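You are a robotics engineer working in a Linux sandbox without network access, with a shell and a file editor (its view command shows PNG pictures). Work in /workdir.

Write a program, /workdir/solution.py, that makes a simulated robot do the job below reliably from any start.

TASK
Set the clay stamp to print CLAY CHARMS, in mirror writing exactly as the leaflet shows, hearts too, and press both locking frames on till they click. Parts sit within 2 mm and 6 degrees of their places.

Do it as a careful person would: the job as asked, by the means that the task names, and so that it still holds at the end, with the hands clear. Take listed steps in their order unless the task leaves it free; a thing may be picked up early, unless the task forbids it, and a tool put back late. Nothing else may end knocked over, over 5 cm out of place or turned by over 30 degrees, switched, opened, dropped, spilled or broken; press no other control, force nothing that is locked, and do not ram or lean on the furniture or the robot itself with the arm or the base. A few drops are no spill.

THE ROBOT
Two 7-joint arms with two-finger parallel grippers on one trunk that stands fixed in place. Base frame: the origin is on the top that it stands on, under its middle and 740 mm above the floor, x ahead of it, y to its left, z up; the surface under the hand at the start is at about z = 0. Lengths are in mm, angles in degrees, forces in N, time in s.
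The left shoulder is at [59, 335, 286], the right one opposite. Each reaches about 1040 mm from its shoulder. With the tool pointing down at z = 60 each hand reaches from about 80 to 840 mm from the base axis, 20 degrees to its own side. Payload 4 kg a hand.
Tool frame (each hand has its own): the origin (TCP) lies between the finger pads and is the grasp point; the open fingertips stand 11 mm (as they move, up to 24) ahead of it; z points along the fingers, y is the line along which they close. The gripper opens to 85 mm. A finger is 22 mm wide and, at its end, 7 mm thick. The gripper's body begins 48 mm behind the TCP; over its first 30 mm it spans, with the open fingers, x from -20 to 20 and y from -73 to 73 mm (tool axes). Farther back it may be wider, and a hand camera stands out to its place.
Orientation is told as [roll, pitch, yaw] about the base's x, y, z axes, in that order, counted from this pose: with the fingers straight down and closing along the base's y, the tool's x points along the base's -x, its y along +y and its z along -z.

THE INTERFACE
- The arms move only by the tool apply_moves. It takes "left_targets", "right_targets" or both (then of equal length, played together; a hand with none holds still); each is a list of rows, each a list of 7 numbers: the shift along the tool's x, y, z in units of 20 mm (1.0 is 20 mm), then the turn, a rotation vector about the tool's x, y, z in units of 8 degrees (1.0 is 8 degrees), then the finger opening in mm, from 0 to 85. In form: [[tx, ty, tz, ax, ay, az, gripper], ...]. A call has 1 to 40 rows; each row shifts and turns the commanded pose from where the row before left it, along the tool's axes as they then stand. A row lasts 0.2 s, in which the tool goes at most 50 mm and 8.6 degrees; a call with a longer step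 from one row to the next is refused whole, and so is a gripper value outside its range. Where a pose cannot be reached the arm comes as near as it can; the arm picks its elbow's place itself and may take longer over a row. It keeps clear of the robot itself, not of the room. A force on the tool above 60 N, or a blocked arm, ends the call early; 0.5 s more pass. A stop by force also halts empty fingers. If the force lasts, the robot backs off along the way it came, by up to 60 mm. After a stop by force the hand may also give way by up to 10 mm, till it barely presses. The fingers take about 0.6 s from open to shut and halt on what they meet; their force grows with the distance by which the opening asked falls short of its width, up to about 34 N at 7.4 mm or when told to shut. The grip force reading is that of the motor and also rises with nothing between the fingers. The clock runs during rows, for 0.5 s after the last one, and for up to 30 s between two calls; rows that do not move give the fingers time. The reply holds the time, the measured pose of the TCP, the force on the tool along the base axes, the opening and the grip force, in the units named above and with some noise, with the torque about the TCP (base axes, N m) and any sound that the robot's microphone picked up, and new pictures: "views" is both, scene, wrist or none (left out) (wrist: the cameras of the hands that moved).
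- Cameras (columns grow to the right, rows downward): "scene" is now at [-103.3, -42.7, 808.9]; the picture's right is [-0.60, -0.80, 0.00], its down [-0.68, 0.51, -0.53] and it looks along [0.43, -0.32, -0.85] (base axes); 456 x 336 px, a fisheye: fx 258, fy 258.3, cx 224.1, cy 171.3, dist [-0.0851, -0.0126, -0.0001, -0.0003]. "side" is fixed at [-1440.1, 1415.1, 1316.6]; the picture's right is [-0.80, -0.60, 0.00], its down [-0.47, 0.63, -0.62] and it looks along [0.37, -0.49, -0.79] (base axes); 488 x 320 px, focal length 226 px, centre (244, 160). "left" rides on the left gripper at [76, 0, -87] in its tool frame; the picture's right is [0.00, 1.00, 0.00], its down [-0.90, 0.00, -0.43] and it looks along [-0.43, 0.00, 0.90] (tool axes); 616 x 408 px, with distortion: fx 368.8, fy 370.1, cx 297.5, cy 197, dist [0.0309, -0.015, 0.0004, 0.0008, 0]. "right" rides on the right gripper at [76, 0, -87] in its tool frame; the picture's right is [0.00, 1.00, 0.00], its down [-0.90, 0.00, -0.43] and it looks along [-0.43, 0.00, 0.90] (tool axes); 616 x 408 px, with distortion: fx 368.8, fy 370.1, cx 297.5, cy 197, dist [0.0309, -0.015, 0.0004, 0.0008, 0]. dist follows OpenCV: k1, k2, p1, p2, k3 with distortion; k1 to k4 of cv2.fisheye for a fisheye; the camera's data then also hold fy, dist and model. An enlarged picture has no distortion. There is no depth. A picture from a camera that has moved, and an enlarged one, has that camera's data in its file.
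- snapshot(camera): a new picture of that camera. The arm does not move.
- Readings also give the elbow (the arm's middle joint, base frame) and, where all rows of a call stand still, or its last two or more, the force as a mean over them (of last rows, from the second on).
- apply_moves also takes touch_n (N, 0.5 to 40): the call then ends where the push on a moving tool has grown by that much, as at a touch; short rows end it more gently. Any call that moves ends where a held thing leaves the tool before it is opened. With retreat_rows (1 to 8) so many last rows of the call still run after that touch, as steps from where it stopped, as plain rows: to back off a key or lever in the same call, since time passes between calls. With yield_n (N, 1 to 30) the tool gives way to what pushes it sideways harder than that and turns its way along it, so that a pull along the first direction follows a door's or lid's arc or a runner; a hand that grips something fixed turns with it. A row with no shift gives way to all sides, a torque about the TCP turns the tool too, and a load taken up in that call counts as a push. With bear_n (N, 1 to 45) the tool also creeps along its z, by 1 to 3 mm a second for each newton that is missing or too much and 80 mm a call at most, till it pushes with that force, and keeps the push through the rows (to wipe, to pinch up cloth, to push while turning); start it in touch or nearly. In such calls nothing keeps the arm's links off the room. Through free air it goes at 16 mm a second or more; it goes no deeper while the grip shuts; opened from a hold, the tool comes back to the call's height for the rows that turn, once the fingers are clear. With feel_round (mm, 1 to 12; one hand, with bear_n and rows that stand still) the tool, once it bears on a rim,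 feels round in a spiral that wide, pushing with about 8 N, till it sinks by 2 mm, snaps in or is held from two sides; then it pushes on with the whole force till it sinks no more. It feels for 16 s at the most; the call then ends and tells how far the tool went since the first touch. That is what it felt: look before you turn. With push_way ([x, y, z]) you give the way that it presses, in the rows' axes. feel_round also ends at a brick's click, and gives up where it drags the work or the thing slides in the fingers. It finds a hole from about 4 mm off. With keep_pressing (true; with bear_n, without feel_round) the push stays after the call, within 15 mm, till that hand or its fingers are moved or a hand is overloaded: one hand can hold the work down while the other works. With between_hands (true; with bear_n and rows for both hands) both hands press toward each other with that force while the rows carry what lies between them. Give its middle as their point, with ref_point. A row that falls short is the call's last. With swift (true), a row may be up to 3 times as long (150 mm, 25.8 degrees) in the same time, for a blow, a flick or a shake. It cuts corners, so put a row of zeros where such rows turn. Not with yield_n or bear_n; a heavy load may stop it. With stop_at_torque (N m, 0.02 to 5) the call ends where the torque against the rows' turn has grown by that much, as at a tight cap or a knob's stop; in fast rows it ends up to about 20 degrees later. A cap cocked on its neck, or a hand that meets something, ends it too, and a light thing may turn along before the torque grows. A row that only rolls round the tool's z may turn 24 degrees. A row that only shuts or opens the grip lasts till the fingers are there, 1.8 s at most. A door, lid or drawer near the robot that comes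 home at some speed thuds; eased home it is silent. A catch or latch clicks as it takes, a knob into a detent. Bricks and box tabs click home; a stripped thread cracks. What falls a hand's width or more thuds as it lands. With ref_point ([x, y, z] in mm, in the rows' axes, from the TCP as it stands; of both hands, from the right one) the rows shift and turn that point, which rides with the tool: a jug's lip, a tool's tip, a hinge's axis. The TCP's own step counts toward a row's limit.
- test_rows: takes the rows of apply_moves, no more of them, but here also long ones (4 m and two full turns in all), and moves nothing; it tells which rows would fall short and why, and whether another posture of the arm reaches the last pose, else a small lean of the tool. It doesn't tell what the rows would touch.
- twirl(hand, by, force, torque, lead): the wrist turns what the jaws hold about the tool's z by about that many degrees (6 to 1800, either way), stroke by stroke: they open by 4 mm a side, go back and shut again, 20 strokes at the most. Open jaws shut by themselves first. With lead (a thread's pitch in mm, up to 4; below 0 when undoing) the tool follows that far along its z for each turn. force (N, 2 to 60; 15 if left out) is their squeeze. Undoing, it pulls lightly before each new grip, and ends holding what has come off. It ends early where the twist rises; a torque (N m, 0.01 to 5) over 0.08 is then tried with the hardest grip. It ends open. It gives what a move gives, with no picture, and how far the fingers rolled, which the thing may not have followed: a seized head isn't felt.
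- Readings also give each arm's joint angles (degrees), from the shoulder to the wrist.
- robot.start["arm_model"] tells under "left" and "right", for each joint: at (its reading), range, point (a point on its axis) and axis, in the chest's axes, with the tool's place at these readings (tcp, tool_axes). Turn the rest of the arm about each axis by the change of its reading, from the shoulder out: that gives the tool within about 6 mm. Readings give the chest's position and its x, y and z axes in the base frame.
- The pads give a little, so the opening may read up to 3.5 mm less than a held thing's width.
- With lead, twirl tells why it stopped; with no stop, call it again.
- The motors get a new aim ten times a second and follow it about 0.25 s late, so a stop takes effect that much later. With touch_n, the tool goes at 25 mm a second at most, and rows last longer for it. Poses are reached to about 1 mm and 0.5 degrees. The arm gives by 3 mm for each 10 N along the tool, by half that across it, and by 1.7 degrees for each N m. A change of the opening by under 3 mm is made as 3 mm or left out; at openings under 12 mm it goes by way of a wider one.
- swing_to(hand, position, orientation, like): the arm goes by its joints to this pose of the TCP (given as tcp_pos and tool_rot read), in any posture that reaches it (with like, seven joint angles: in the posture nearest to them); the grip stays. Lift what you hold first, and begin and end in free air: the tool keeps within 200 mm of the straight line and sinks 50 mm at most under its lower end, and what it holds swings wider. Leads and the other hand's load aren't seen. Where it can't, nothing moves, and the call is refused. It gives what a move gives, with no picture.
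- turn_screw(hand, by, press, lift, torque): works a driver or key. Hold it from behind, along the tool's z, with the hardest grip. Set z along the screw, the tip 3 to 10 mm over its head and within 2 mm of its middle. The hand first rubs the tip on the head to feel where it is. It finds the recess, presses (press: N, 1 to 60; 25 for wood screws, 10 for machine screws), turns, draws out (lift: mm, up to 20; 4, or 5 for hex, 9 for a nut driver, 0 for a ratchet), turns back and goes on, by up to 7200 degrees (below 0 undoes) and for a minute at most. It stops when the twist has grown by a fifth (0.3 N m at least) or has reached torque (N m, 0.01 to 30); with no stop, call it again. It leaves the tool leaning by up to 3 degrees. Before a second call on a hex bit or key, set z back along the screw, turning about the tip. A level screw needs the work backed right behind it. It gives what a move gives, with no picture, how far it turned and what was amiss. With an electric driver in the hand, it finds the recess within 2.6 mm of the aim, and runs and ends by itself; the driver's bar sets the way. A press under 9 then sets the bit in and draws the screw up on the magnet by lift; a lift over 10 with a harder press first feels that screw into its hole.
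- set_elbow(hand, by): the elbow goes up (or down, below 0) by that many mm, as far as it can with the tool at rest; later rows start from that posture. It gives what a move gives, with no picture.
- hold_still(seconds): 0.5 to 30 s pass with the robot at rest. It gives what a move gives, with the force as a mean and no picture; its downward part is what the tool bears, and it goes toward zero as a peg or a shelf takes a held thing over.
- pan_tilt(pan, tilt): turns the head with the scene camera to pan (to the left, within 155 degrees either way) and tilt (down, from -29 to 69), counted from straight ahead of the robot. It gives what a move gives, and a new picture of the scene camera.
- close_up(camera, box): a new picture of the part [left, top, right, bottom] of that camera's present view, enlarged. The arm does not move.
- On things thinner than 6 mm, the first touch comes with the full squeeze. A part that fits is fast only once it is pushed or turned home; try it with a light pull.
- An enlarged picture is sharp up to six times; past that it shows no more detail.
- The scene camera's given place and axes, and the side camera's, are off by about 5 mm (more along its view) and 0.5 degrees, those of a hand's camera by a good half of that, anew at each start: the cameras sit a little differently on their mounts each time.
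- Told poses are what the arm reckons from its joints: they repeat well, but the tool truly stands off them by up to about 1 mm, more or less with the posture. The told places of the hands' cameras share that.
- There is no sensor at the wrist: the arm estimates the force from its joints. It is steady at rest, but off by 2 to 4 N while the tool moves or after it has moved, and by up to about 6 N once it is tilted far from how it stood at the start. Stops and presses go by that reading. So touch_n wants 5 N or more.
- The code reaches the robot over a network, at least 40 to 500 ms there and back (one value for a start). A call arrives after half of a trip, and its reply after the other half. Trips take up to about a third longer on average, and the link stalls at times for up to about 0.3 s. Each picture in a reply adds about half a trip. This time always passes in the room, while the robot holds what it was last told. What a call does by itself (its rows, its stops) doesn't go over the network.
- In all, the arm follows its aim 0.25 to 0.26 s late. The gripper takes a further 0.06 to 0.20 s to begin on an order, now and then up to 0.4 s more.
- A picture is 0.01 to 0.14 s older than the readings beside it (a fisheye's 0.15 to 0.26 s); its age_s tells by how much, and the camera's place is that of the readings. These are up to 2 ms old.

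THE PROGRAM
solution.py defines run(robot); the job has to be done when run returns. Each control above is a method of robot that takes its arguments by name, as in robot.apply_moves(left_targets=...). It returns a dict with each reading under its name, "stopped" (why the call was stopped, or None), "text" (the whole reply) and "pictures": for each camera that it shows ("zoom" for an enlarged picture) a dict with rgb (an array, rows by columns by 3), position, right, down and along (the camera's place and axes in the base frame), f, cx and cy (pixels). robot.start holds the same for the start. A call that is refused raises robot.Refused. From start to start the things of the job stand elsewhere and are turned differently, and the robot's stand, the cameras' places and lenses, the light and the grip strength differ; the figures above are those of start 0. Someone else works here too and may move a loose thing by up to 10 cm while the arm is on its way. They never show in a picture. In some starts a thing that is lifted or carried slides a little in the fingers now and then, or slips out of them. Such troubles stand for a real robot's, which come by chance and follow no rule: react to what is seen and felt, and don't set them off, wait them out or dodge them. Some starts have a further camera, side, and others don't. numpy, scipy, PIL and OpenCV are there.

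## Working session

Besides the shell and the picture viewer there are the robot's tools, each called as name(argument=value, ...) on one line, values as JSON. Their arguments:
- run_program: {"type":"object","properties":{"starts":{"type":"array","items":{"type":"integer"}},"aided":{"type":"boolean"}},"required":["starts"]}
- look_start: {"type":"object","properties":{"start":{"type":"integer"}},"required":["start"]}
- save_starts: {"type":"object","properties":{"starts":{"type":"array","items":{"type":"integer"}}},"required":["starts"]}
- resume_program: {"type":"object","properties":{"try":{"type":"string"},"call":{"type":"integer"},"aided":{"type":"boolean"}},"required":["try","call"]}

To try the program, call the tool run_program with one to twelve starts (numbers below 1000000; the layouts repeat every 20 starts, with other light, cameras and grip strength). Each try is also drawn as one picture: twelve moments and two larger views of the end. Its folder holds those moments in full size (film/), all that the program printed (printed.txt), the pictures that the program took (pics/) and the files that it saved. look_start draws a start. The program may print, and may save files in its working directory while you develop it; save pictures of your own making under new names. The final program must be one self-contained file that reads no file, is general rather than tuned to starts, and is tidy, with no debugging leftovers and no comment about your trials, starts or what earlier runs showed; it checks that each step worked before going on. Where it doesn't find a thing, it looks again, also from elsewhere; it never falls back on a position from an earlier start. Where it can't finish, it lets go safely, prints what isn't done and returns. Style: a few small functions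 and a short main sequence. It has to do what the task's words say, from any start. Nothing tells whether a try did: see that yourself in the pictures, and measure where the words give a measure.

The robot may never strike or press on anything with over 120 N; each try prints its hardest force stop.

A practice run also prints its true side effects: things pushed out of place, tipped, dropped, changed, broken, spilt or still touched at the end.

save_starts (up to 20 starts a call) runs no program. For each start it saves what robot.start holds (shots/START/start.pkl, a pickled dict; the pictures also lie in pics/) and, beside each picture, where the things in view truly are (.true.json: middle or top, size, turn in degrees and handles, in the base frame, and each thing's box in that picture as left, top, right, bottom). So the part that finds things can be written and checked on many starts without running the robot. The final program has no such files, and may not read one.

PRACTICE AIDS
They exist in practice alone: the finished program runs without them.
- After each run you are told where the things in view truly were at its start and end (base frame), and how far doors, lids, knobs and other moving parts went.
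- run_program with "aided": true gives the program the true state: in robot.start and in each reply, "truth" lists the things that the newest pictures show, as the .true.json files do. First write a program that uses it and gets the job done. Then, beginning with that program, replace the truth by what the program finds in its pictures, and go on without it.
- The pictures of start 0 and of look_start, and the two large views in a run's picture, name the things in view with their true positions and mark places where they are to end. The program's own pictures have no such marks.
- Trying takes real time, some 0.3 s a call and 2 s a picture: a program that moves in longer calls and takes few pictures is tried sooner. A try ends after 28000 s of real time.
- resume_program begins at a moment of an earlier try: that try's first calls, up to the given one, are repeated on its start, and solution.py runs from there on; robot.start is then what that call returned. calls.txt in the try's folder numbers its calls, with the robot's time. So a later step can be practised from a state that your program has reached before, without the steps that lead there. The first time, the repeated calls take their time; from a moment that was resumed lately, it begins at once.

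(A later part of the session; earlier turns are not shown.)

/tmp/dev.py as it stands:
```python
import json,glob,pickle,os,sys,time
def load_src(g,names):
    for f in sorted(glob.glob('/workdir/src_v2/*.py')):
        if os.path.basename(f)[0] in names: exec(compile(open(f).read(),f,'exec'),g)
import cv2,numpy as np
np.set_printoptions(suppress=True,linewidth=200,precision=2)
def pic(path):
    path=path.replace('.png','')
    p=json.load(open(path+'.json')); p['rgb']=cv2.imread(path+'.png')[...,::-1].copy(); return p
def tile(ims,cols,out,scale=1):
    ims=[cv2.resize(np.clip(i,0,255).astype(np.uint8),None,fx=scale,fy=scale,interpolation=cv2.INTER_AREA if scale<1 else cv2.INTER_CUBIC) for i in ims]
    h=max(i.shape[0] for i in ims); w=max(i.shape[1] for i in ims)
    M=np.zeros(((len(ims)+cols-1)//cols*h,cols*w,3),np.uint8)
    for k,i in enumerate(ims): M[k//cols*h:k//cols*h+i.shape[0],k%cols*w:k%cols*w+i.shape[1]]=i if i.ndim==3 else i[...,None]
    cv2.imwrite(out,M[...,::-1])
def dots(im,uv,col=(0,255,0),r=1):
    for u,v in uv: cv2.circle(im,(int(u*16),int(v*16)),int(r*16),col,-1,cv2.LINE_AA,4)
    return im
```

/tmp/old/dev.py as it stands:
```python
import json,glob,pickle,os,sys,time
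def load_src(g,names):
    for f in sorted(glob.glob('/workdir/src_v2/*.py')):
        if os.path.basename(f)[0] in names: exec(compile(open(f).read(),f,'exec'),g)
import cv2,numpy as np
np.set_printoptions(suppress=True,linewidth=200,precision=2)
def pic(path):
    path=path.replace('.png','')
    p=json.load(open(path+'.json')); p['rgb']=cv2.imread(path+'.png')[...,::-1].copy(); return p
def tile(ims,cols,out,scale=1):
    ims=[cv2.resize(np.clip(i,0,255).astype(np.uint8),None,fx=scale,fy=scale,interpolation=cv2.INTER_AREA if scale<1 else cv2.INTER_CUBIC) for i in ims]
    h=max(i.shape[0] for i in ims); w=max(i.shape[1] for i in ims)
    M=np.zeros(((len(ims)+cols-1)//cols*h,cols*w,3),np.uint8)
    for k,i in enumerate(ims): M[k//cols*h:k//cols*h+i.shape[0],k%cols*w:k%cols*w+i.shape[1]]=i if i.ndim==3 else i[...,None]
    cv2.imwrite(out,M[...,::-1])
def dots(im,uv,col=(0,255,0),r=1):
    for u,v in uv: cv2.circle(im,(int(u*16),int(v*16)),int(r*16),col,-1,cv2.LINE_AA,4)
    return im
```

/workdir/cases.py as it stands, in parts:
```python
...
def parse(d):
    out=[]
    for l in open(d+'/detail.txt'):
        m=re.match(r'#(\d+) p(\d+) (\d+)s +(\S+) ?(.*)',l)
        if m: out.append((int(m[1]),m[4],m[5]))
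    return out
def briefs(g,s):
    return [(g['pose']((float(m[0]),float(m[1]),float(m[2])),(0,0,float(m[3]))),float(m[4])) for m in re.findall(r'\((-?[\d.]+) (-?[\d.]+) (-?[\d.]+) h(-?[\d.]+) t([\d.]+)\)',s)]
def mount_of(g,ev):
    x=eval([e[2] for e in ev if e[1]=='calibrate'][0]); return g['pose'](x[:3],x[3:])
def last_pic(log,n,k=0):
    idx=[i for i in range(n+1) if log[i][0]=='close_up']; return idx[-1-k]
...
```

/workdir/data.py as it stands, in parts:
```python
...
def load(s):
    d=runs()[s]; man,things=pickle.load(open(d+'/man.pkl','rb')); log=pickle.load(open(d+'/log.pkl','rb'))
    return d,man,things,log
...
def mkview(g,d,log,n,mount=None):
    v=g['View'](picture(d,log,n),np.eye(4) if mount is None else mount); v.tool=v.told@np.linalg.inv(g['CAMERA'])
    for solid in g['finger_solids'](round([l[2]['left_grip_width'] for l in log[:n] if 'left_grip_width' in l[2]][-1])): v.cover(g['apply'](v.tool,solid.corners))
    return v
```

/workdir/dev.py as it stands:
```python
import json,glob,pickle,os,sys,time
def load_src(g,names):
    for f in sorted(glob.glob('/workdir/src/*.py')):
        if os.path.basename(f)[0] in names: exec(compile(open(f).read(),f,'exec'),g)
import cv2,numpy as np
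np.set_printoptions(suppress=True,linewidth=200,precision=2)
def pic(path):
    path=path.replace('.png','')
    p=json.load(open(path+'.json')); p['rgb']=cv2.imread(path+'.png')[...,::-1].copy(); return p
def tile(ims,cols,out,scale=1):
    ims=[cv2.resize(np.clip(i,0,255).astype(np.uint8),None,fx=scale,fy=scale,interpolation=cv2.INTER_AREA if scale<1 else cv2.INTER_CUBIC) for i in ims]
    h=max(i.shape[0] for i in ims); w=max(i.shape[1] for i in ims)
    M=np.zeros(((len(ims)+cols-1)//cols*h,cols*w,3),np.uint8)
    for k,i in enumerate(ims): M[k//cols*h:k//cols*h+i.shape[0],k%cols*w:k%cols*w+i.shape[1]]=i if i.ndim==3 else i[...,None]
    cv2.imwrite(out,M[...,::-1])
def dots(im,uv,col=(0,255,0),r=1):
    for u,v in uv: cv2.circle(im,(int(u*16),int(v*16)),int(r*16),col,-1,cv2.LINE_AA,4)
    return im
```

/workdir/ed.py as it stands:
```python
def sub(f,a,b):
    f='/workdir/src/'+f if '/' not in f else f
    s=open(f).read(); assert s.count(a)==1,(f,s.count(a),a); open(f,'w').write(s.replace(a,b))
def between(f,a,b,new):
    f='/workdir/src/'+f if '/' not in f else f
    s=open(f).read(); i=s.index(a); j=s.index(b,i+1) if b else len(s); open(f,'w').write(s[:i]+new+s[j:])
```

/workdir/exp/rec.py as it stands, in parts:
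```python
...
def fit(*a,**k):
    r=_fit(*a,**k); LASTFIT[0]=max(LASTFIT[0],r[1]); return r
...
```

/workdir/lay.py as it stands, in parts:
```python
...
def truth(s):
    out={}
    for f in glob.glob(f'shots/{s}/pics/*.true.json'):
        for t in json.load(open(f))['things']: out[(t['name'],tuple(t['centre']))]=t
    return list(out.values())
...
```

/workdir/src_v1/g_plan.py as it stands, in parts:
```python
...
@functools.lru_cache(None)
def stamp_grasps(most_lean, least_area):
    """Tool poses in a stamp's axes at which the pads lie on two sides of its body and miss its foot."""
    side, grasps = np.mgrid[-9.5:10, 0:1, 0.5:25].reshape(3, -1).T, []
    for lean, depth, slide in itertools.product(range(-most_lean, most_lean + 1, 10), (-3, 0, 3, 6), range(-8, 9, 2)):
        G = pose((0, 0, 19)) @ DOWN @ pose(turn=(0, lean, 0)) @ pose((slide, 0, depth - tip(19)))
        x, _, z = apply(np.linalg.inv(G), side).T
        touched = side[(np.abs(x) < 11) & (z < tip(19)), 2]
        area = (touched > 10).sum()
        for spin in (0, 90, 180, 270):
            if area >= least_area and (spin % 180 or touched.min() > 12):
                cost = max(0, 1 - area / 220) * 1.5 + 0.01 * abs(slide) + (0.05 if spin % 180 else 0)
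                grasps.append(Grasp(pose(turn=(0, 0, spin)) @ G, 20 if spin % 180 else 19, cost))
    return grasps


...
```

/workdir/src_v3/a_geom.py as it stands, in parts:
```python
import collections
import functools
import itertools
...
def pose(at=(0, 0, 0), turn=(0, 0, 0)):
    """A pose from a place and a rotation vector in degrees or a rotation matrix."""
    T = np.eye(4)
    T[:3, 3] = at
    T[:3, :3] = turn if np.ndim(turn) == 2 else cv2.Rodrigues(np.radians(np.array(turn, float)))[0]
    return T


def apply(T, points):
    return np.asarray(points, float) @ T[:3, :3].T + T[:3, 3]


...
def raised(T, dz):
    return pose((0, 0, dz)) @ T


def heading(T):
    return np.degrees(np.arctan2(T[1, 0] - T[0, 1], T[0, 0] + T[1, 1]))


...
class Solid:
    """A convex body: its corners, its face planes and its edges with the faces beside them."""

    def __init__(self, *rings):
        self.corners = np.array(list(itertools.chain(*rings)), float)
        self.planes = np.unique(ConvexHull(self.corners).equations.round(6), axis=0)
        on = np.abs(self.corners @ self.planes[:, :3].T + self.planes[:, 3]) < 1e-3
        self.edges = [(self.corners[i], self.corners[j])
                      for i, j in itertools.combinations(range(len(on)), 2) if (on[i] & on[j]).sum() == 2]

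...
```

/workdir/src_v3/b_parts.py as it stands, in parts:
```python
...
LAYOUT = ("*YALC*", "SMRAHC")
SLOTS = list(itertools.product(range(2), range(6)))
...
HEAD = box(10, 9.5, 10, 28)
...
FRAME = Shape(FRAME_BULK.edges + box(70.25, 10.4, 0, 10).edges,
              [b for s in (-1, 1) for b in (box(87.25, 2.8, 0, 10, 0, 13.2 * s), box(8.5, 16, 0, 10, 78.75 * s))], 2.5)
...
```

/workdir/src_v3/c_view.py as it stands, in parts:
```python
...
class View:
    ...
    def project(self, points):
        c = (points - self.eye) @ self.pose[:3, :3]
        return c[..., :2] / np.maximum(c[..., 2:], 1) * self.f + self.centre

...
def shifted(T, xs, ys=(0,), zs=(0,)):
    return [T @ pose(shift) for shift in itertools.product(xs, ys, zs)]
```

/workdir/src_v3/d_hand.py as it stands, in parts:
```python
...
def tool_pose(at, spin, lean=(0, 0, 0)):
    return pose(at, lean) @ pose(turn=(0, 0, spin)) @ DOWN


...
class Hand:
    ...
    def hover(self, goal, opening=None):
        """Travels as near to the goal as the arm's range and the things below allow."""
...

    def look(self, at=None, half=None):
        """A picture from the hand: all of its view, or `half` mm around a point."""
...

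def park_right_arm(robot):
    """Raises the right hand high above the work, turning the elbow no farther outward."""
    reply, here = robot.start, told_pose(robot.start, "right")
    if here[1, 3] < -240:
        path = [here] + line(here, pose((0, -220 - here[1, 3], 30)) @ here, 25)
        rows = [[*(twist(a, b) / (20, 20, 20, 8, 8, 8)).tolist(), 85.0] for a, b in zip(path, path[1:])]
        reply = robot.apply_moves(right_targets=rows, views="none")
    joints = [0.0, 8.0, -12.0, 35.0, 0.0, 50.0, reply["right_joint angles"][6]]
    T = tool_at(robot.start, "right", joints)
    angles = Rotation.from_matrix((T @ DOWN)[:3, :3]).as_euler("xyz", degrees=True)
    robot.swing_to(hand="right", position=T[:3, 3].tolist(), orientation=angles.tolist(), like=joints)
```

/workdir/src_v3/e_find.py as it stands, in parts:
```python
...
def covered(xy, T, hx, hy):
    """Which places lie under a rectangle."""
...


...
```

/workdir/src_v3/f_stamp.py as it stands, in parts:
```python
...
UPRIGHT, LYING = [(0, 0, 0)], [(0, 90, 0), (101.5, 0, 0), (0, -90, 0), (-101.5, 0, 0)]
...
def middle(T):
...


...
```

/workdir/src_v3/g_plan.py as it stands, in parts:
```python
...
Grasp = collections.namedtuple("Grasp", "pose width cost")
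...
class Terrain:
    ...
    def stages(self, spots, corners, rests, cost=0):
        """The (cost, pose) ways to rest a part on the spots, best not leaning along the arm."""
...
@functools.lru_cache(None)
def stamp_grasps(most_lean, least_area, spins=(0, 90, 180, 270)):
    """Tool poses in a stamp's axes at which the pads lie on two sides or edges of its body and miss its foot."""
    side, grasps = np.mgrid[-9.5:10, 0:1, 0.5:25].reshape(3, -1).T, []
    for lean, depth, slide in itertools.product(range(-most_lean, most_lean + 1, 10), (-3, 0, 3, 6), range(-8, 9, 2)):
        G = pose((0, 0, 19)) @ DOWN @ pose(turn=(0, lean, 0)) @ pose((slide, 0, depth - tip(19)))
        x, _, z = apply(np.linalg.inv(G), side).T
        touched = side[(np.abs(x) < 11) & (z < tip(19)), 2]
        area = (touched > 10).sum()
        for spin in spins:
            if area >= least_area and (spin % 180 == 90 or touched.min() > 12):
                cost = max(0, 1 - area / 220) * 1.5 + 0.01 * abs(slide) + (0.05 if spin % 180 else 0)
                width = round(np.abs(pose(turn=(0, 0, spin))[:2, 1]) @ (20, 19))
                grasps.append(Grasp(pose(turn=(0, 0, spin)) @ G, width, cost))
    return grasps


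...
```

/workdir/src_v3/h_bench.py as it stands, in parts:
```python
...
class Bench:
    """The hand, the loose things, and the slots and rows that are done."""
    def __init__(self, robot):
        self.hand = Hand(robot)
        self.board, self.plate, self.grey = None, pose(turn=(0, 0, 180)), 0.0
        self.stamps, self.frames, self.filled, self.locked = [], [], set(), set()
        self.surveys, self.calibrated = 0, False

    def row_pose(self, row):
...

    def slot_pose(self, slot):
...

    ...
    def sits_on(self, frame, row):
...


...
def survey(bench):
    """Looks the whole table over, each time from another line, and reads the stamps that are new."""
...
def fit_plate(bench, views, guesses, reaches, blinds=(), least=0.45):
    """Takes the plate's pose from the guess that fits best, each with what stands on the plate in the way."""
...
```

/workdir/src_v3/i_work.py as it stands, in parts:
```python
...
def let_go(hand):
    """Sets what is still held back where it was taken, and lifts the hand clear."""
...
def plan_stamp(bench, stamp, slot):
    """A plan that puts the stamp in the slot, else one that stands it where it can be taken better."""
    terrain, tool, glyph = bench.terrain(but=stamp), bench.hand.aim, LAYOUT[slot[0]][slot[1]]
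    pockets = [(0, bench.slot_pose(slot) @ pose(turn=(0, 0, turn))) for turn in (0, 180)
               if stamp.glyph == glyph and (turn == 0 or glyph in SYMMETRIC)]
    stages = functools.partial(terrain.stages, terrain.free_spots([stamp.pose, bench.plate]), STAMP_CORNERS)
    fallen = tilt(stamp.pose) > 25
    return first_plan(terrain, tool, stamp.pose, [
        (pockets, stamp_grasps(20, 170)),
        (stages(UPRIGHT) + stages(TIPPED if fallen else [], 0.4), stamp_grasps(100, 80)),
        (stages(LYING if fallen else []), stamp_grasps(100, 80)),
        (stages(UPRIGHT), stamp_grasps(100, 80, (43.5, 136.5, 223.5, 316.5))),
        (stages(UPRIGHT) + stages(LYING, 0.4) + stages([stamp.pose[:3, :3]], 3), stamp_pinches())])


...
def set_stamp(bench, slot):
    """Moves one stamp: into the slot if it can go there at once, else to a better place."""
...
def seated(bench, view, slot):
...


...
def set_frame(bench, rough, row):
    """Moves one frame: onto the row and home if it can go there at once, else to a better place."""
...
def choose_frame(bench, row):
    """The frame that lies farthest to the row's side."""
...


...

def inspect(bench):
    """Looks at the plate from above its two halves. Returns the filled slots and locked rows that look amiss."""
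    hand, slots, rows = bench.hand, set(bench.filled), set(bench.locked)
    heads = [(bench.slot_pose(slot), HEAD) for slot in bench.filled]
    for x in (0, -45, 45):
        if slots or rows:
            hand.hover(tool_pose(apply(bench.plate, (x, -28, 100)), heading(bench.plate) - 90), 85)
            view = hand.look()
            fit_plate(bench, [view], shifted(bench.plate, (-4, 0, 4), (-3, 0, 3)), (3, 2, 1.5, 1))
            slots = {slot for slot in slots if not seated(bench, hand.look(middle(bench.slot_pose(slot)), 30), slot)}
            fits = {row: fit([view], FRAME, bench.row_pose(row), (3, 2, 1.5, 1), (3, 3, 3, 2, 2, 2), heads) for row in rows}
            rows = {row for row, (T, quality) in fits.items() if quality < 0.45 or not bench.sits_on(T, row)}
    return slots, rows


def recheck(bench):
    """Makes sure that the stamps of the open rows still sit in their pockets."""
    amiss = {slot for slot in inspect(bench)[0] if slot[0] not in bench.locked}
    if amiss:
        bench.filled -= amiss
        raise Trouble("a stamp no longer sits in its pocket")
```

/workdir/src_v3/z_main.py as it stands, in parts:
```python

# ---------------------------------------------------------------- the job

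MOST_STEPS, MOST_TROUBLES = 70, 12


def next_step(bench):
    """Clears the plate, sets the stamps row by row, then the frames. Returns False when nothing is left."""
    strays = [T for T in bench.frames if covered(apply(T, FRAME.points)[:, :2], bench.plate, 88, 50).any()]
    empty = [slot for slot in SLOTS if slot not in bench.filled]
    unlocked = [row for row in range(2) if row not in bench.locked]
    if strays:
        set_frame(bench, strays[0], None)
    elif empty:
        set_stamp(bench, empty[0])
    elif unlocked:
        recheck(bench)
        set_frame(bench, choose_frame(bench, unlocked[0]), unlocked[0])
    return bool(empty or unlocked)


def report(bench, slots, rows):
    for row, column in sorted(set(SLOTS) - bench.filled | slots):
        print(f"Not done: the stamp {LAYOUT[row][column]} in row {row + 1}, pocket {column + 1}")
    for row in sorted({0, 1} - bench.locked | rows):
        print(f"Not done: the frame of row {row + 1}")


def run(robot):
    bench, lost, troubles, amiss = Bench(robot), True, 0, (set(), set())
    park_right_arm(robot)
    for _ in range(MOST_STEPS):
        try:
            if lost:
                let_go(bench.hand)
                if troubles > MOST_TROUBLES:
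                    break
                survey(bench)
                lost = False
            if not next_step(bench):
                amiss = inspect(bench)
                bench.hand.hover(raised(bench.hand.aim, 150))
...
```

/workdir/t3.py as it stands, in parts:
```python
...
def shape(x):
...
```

```bash
cd /workdir && cat lay.py | head -20; python - <<'E'
from lay import *
for s in range(20):
    for t in truth(s):
        if t['size'][0]==180: print(s,t['name'],t['centre'],t['yaw'],{k:v for k,v in t.items() if k not in('name','centre','yaw','size','box')})
E
```

```text
from dev import *
def truth(s):
    out={}
    for f in glob.glob(f'shots/{s}/pics/*.true.json'):
        for t in json.load(open(f))['things']: out[(t['name'],tuple(t['centre']))]=t
    return list(out.values())
if __name__=='__main__':
    ims=[]
    for s in range(20):
        im=np.full((460,1000,3),255,np.uint8)
        for t in sorted(truth(s),key=lambda t:-t['size'][0]):
            c=t['centre'];sz=t['size']
            r=cv2.boxPoints(((c[0],210-c[1]),(sz[0],sz[1]),-t['yaw']))
            cv2.polylines(im,[r.astype(np.int32)],True,(255,0,0) if t['tilt']>3 else (0,0,0),2)
            n=t['name'].split()
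            if 'stamp'==n[-1]: cv2.putText(im,(n[1].upper() if n[0]=='letter' else '*')+(str(t['tilt']) if t['tilt']>3 else ''),(int(c[0])+14,int(210-c[1])),0,0.8,(0,0,200),2)
            elif t['tilt']>2: cv2.putText(im,str(t['tilt']),(int(c[0])+14,int(210-c[1])),0,0.8,(0,0,200),2)
        cv2.putText(im,str(s),(5,30),0,1.1,(0,130,0),3); cv2.circle(im,(0,210),55,(0,0,0),2)
        ims.append(im)
    tile(ims,4,'m1.png',0.48)
0 steel stamp plate [470.0, -40.0, 22.0] -180.0 {'tilt': 0, 'foot_top_z': [9.0, 35.0]}
1 steel stamp plate [471.0, -43.0, 22.0] -180.0 {'tilt': 0, 'foot_top_z': [9.0, 35.0]}
2 steel stamp plate [470.0, -40.0, 22.0] -180.0 {'tilt': 0, 'foot_top_z': [9.0, 35.0]}
3 steel stamp plate [520.0, -40.0, 22.0] -180.0 {'tilt': 0, 'foot_top_z': [9.0, 35.0]}
4 steel stamp plate [470.0, -40.0, 22.0] 180.0 {'tilt': 0, 'foot_top_z': [9.0, 35.0]}
5 steel stamp plate [473.0, -36.0, 22.0] -179.0 {'tilt': 0, 'foot_top_z': [9.0, 35.0]}
6 steel stamp plate [470.0, -40.0, 22.0] -180.0 {'tilt': 0, 'foot_top_z': [9.0, 35.0]}
7 steel stamp plate [470.0, -40.0, 22.0] -180.0 {'tilt': 0, 'foot_top_z': [9.0, 35.0]}
8 steel stamp plate [468.0, -27.0, 22.0] -6.0 {'tilt': 0, 'foot_top_z': [9.0, 35.0]}
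9 steel stamp plate [470.0, -40.0, 22.0] -180.0 {'tilt': 0, 'foot_top_z': [9.0, 35.0]}
10 steel stamp plate [470.0, -40.0, 22.0] -180.0 {'tilt': 0, 'foot_top_z': [9.0, 35.0]}
11 steel stamp plate [470.0, -40.0, 22.0] -180.0 {'tilt': 0, 'foot_top_z': [9.0, 35.0]}
12 steel stamp plate [470.0, -40.0, 22.0] -180.0 {'tilt': 0, 'foot_top_z': [9.0, 35.0]}
13 steel stamp plate [470.0, -40.0, 22.0] -180.0 {'tilt': 0, 'foot_top_z': [9.0, 35.0]}
14 steel stamp plate [495.0, -49.0, 22.0] 10.0 {'tilt': 0, 'foot_top_z': [9.0, 35.0]}
15 steel stamp plate [470.0, -40.0, 22.0] 180.0 {'tilt': 0, 'foot_top_z': [9.0, 35.0]}
16 steel stamp plate [472.0, -42.0, 22.0] -179.0 {'tilt': 0, 'foot_top_z': [9.0, 35.0]}
17 steel stamp plate [470.0, -40.0, 22.0] 180.0 {'tilt': 0, 'foot_top_z': [9.0, 35.0]}
18 steel stamp plate [545.0, -26.0, 22.0] -6.0 {'tilt': 0, 'foot_top_z': [9.0, 35.0]}
19 steel stamp plate [471.0, -37.0, 22.0] -180.0 {'tilt': 0, 'foot_top_z': [9.0, 35.0]}
```

View /workdir/runs/027_start8/pics/000_scene.png

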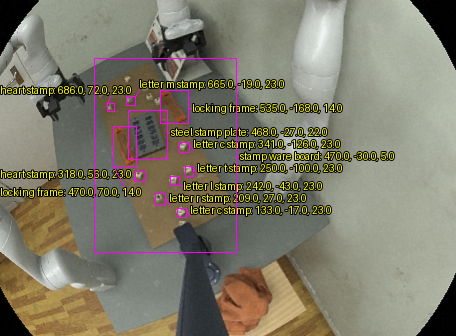

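```bash
cd /workdir && ls runs/027_start8 runs/027_start8/pics; python - <<'E'
import json
for s in (0,8,14,18):
    d=json.load(open(f'shots/{s}/pics/000_scene.true.json'))
    print(s,[k for k in d if k!='things'],{k:d[k] for k in d if k!='things'})
    print('  ',[(t['name'],t['centre'],t['yaw']) for t in d['things'] if 'stamp'!=t['name'].split()[-1]])
E
```

```text
runs/027_start8:
pics

runs/027_start8/pics:
000_left.json
000_left.png
000_right.json
000_right.png
000_scene.json
000_scene.png
000_side.json
000_side.png
0 ['time_s'] {'time_s': 0.0}
   [('steel stamp plate', [470.0, -40.0, 22.0], -180.0), ('locking frame', [470.0, -145.0, 14.0], -180.0), ('locking frame', [491.0, 60.0, 14.0], -10.0), ('stamp ware board', [470.0, -30.0, 5.0], -180.0)]
8 ['time_s'] {'time_s': 0.0}
   [('steel stamp plate', [468.0, -27.0, 22.0], -6.0), ('locking frame', [535.0, -168.0, 14.0], -178.0), ('locking frame', [470.0, 70.0, 14.0], -180.0), ('stamp ware board', [470.0, -30.0, 5.0], -180.0)]
14 ['time_s'] {'time_s': 0.0}
   [('steel stamp plate', [495.0, -49.0, 22.0], 10.0), ('locking frame', [470.0, -145.0, 14.0], -180.0), ('locking frame', [470.0, 70.0, 14.0], -180.0), ('stamp ware board', [470.0, -30.0, 5.0], -180.0)]
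18 ['time_s'] {'time_s': 0.0}
   [('steel stamp plate', [545.0, -26.0, 22.0], -6.0), ('locking frame', [574.0, -178.0, 14.0], -31.0), ('locking frame', [520.0, 70.0, 14.0], -180.0), ('stamp ware board', [520.0, -30.0, 5.0], 180.0)]
```

```bash
cd /workdir && cat cases.py data.py | head -60; grep -n "calibrate\|survey" runs/020_start28/detail.txt runs/020_start20/detail.txt runs/020_start38/detail.txt runs/021_start34/detail.txt| cut -c1-140 | head; ls runs/020_start28/pics | head -20
```

```text
from data import *
import re
def parse(d):
    out=[]
    for l in open(d+'/detail.txt'):
        m=re.match(r'#(\d+) p(\d+) (\d+)s +(\S+) ?(.*)',l)
        if m: out.append((int(m[1]),m[4],m[5]))
    return out
def briefs(g,s):
    return [(g['pose']((float(m[0]),float(m[1]),float(m[2])),(0,0,float(m[3]))),float(m[4])) for m in re.findall(r'\((-?[\d.]+) (-?[\d.]+) (-?[\d.]+) h(-?[\d.]+) t([\d.]+)\)',s)]
def mount_of(g,ev):
    x=eval([e[2] for e in ev if e[1]=='calibrate'][0]); return g['pose'](x[:3],x[3:])
def last_pic(log,n,k=0):
    idx=[i for i in range(n+1) if log[i][0]=='close_up']; return idx[-1-k]
def load_cases(g,dirs):
    for d in dirs:
        if not os.path.exists(d+'/log.pkl'): continue
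        log=pickle.load(open(d+'/log.pkl','rb')); ev=parse(d); mount=mount_of(g,ev); thing=None
        for n,what,rest in ev:
            if what=='examine' and rest.startswith('2') and briefs(g,rest): thing,t=briefs(g,rest)[0]; shape='STAMP'
            if what=='plan_frame': thing,t=briefs(g,rest)[0]; shape='FRAME'
            if what=='plan_stamp': direct='direct=True' in rest
            if what=='take': tool=g['told_pose'](log[n-1][2],'left'); first=True
            if what=='measure_load' and t<2 and first:
                first=False
                yield d,n,shape,np.linalg.inv(thing)@tool,mkview(g,d,log,last_pic(log,n),mount),rest
from dev import *
def runs(): return {int(d.split('start')[1]):d for d in sorted(glob.glob('/workdir/runs/*')) if os.path.exists(d+'/man.pkl')}
def load(s):
    d=runs()[s]; man,things=pickle.load(open(d+'/man.pkl','rb')); log=pickle.load(open(d+'/log.pkl','rb'))
    return d,man,things,log
def picfile(d,log,n):
    files=sorted(glob.glob(d+'/pics/*_zoom.png'),key=lambda f:int(os.path.basename(f).split('_')[0]))
    return files[sum(l[0]=='close_up' for l in log[:n])]
def picture(d,log,n):
    p=dict(log[n][2]['pictures']['zoom']); p['rgb']=cv2.imread(picfile(d,log,n))[...,::-1].copy(); return p
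def mkview(g,d,log,n,mount=None):
    v=g['View'](picture(d,log,n),np.eye(4) if mount is None else mount); v.tool=v.told@np.linalg.inv(g['CAMERA'])
    for solid in g['finger_solids'](round([l[2]['left_grip_width'] for l in log[:n] if 'left_grip_width' in l[2]][-1])): v.cover(g['apply'](v.tool,solid.corners))
    return v
runs/020_start28/detail.txt:2:#24 p7 46s calibrate [-1.58, -1.45, 2.57, -0.05, -0.18, -0.07]
runs/020_start28/detail.txt:18:#46 p22 83s survey plate (467.3 -27.7 9.0 h173.6 t0.0) stamps T(250,-99) L(242,-42) S(93,-2) R(209,28) C(133,
runs/020_start20/detail.txt:2:#24 p7 52s calibrate [0.64, 3.69, -4.05, -0.23, 0.07, 0.03]
runs/020_start20/detail.txt:17:#44 p21 89s survey plate (471.2 -39.3 9.0 h180.0 t0.0) stamps L(124,-9) C(203,-92) T(252,-100) S(185,65) R(17
runs/020_start38/detail.txt:2:#23 p7 42s calibrate [2.1, 1.1, 4.83, -0.09, -0.02, -0.04]
runs/020_start38/detail.txt:18:#45 p22 73s survey plate (545.6 -26.1 9.0 h174.7 t0.0) stamps L(141,-15) C(203,35) *(194,-54) None(381,-191) 
runs/021_start34/detail.txt:2:#22 p7 45s calibrate [-3.96, -2.9, 5.01, 0.09, -0.23, -0.05]
runs/021_start34/detail.txt:18:#44 p22 87s survey plate (495.3 -49.2 9.0 h-169.7 t0.0) stamps L(159,-93) T(249,-101) C(209,-13) S(141,-17) N
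000_left.json
000_left.png
000_right.json
000_right.png
000_scene.json
000_scene.png
000_side.json
000_side.png
009_zoom.json
009_zoom.png
013_zoom.json
013_zoom.png
016_zoom.json
016_zoom.png
019_zoom.json
019_zoom.png
023_zoom.json
023_zoom.png
027_zoom.json
027_zoom.png
```

```bash
cd /workdir && export OMP_NUM_THREADS=1 && cat > t56.py <<'E'
from cases import *
g={}; load_src(g,'abcdefghi')
ims=[]
for d in ('runs/020_start20','runs/020_start28','runs/021_start34','runs/020_start38'):
    log=pickle.load(open(d+'/log.pkl','rb')); ev=parse(d); mount=mount_of(g,ev)
    n=[e[0] for e in ev if e[1]=='calibrate'][0]
    P=briefs(g,[e[2] for e in ev if e[1]=='survey'][0])[0][0]
    for k in (0,1,2):
        v=mkview(g,d,log,last_pic(log,n,k),mount)
        grid=np.mgrid[-62:62:0.4,-100:100:0.4].transpose(1,2,0)[...,::-1]*(1,-1)
        pts=g['apply'](P,np.dstack([grid,np.full(grid.shape[:2],18.)]))
        im=g['sample'](v.rgb,v.project(pts))
        ims.append(np.clip(im*1.4,0,255))
tile(ims,3,'o.png')
E
python t56.py && echo ok
```

```text
ok
```

View /workdir/o.png

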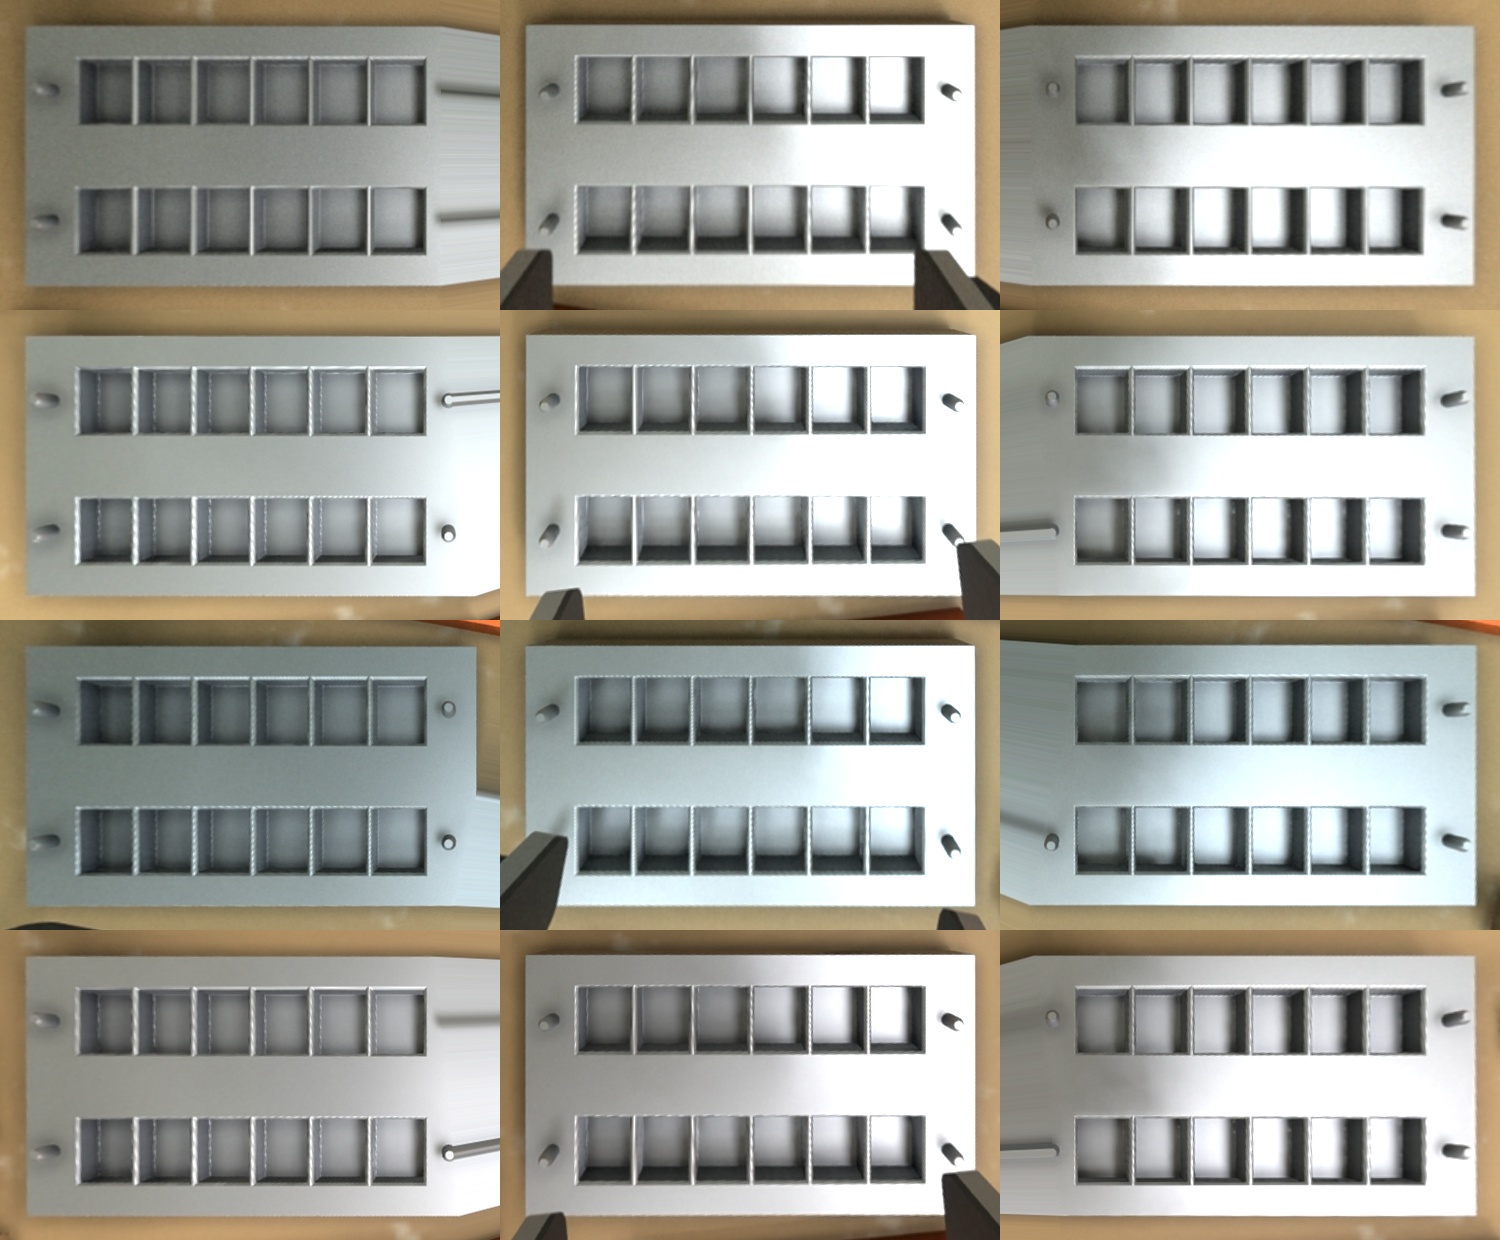

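```bash
cd /workdir && python - <<'E'
from ed import *
sub('a_geom.py','import collections\n','''"""Sets the clay stamp to print CLAY CHARMS and presses both locking frames on.

The left hand does the work with its own camera. It surveys the table, fits edge models of the parts to its
pictures, stands fallen stamps up, lowers each stamp into its pocket, then lays the frames on and presses
them till they click. Whenever a check fails, it lets go, surveys again and goes on from there.
"""
import collections
''')
sub('a_geom.py','its corners, its face planes and its edges with the faces beside them.','its corners, its face planes and its edges.')
sub('g_plan.py','def stamp_grasps(most_lean, least_area, spins=(0, 90, 180, 270)):','def stamp_grasps(most_lean, least_area):')
sub('g_plan.py','lie on two sides or edges of its body','lie on two sides of its body')
between('g_plan.py','        for spin in spins:\n','    return grasps','''        cost = max(0, 1 - area / 220) * 1.5 + 0.01 * abs(slide)
        for spin, width, extra in ((0, 19, 0), (90, 20, 0.05), (180, 19, 0), (270, 20, 0.05)):
            if area >= least_area and (spin % 180 == 90 or touched.min() > 12):
                grasps.append(Grasp(pose(turn=(0, 0, spin)) @ G, width, cost + extra))
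''')
sub('i_work.py','        (stages(UPRIGHT), stamp_grasps(100, 80, (43.5, 136.5, 223.5, 316.5))),\n','')
between('i_work.py','def inspect(bench):','def recheck','''def frame_seated(bench, view, row):
    heads = [(bench.slot_pose(slot), HEAD) for slot in bench.filled]
    T, quality = fit([view], FRAME, bench.row_pose(row), (3, 2, 1.5, 1), (3, 3, 3, 2, 2, 2), heads)
    return quality > 0.45 and bench.sits_on(T, row)


def inspect(bench):
    """Looks at the plate from up to three places. Returns the filled slots and locked rows that look amiss."""
    hand, slots, rows = bench.hand, set(bench.filled), set(bench.locked)
    for x in (0, -45, 45):
        if slots or rows:
            hand.hover(tool_pose(apply(bench.plate, (x, -28, 100)), heading(bench.plate) - 90), 85)
            view = hand.look()
            fit_plate(bench, [view], shifted(bench.plate, (-4, 0, 4), (-3, 0, 3)), (3, 2, 1.5, 1))
            slots = {slot for slot in slots if not seated(bench, hand.look(middle(bench.slot_pose(slot)), 30), slot)}
            rows = {row for row in rows if not frame_seated(bench, view, row)}
    return slots, rows


''')
sub('h_bench.py','self.surveys, self.calibrated = 0, False','self.surveys, self.steps, self.calibrated = 0, 0, False')
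sub('d_hand.py','def park_right_arm(robot):','def park_right_arm(robot):')
open('src/z_main.py','w').write('''

# ---------------------------------------------------------------- the job

MOST_STEPS, MOST_TRIES = 70, 13


def next_step(bench):
    """Clears the plate, sets the stamps row by row, then the frames."""
    strays = [T for T in bench.frames if covered(apply(T, FRAME.points)[:, :2], bench.plate, 88, 50).any()]
    empty = [slot for slot in SLOTS if slot not in bench.filled]
    if strays:
        set_frame(bench, strays[0], None)
    elif empty:
        set_stamp(bench, empty[0])
    else:
        recheck(bench)
        row = min({0, 1} - bench.locked)
        set_frame(bench, choose_frame(bench, row), row)


def work(bench):
    """Surveys the table and goes on from where the job stands. What looks amiss at the end counts as not done."""
    let_go(bench.hand)
    survey(bench)
    while len(bench.locked) < 2 and bench.steps < MOST_STEPS:
        bench.steps += 1
        next_step(bench)
    slots, rows = inspect(bench)
    bench.filled -= slots
    bench.locked -= rows


def withdraw(hand):
    let_go(hand)
    hand.hover(raised(hand.aim, 150))


def attempt(robot, step, *args):
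    """Whether the step ran to its end."""
    try:
        step(*args)
    except (Trouble, robot.Refused) as trouble:
        print(f"Interrupted: {trouble}")
        return False
    return True


def report(bench):
    for row, column in sorted(set(SLOTS) - bench.filled):
        print(f"Not done: the stamp {LAYOUT[row][column]} in row {row + 1}, pocket {column + 1}")
    for row in sorted({0, 1} - bench.locked):
        print(f"Not done: the frame of row {row + 1}")


def run(robot):
    bench = Bench(robot)
    attempt(robot, park_right_arm, robot)
    for _ in range(MOST_TRIES):
        if attempt(robot, work, bench):
            break
    attempt(robot, withdraw, bench.hand)
    report(bench)
''')
E
cat exp/stop.py; export OMP_NUM_THREADS=1; timeout 300 python t13.py "[0,8,14]"; python build.py all exp/rec.py && python -c "import solution"
```

```text
MOST_STEPS=7
0 *0.2 Y>0>1.2/29 Y0.3 A0.5 L0.2 C0.5 *0.4 S0.2 M0.3 R0.5 A1.1/10 H>0>1.4/39 H0.5 C>90>0.9/10 C>14>2.6/29 C0.4 | 7s max 4.0
8 *0.3 Y>0>0.9/30 Y0.5 A0.5 L0.5 C0.6 *0.5 S? M0.5 R0.4 A0.4 H>0>0.5/19 H0.5 C0.4 | 3s max 0.3
14 *0.0 Y>0>1.6/39 Y0.6 A>0>0.2/10 A0.6 L0.2 C0.2 *>18>2.7/21 *0.5 S0.2 M0.2 R0.4 A>0>0.4/10 A0.4 H>0>0.9/30 H0.3 C0.5 | 5s max 1.0
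1525 lines
```

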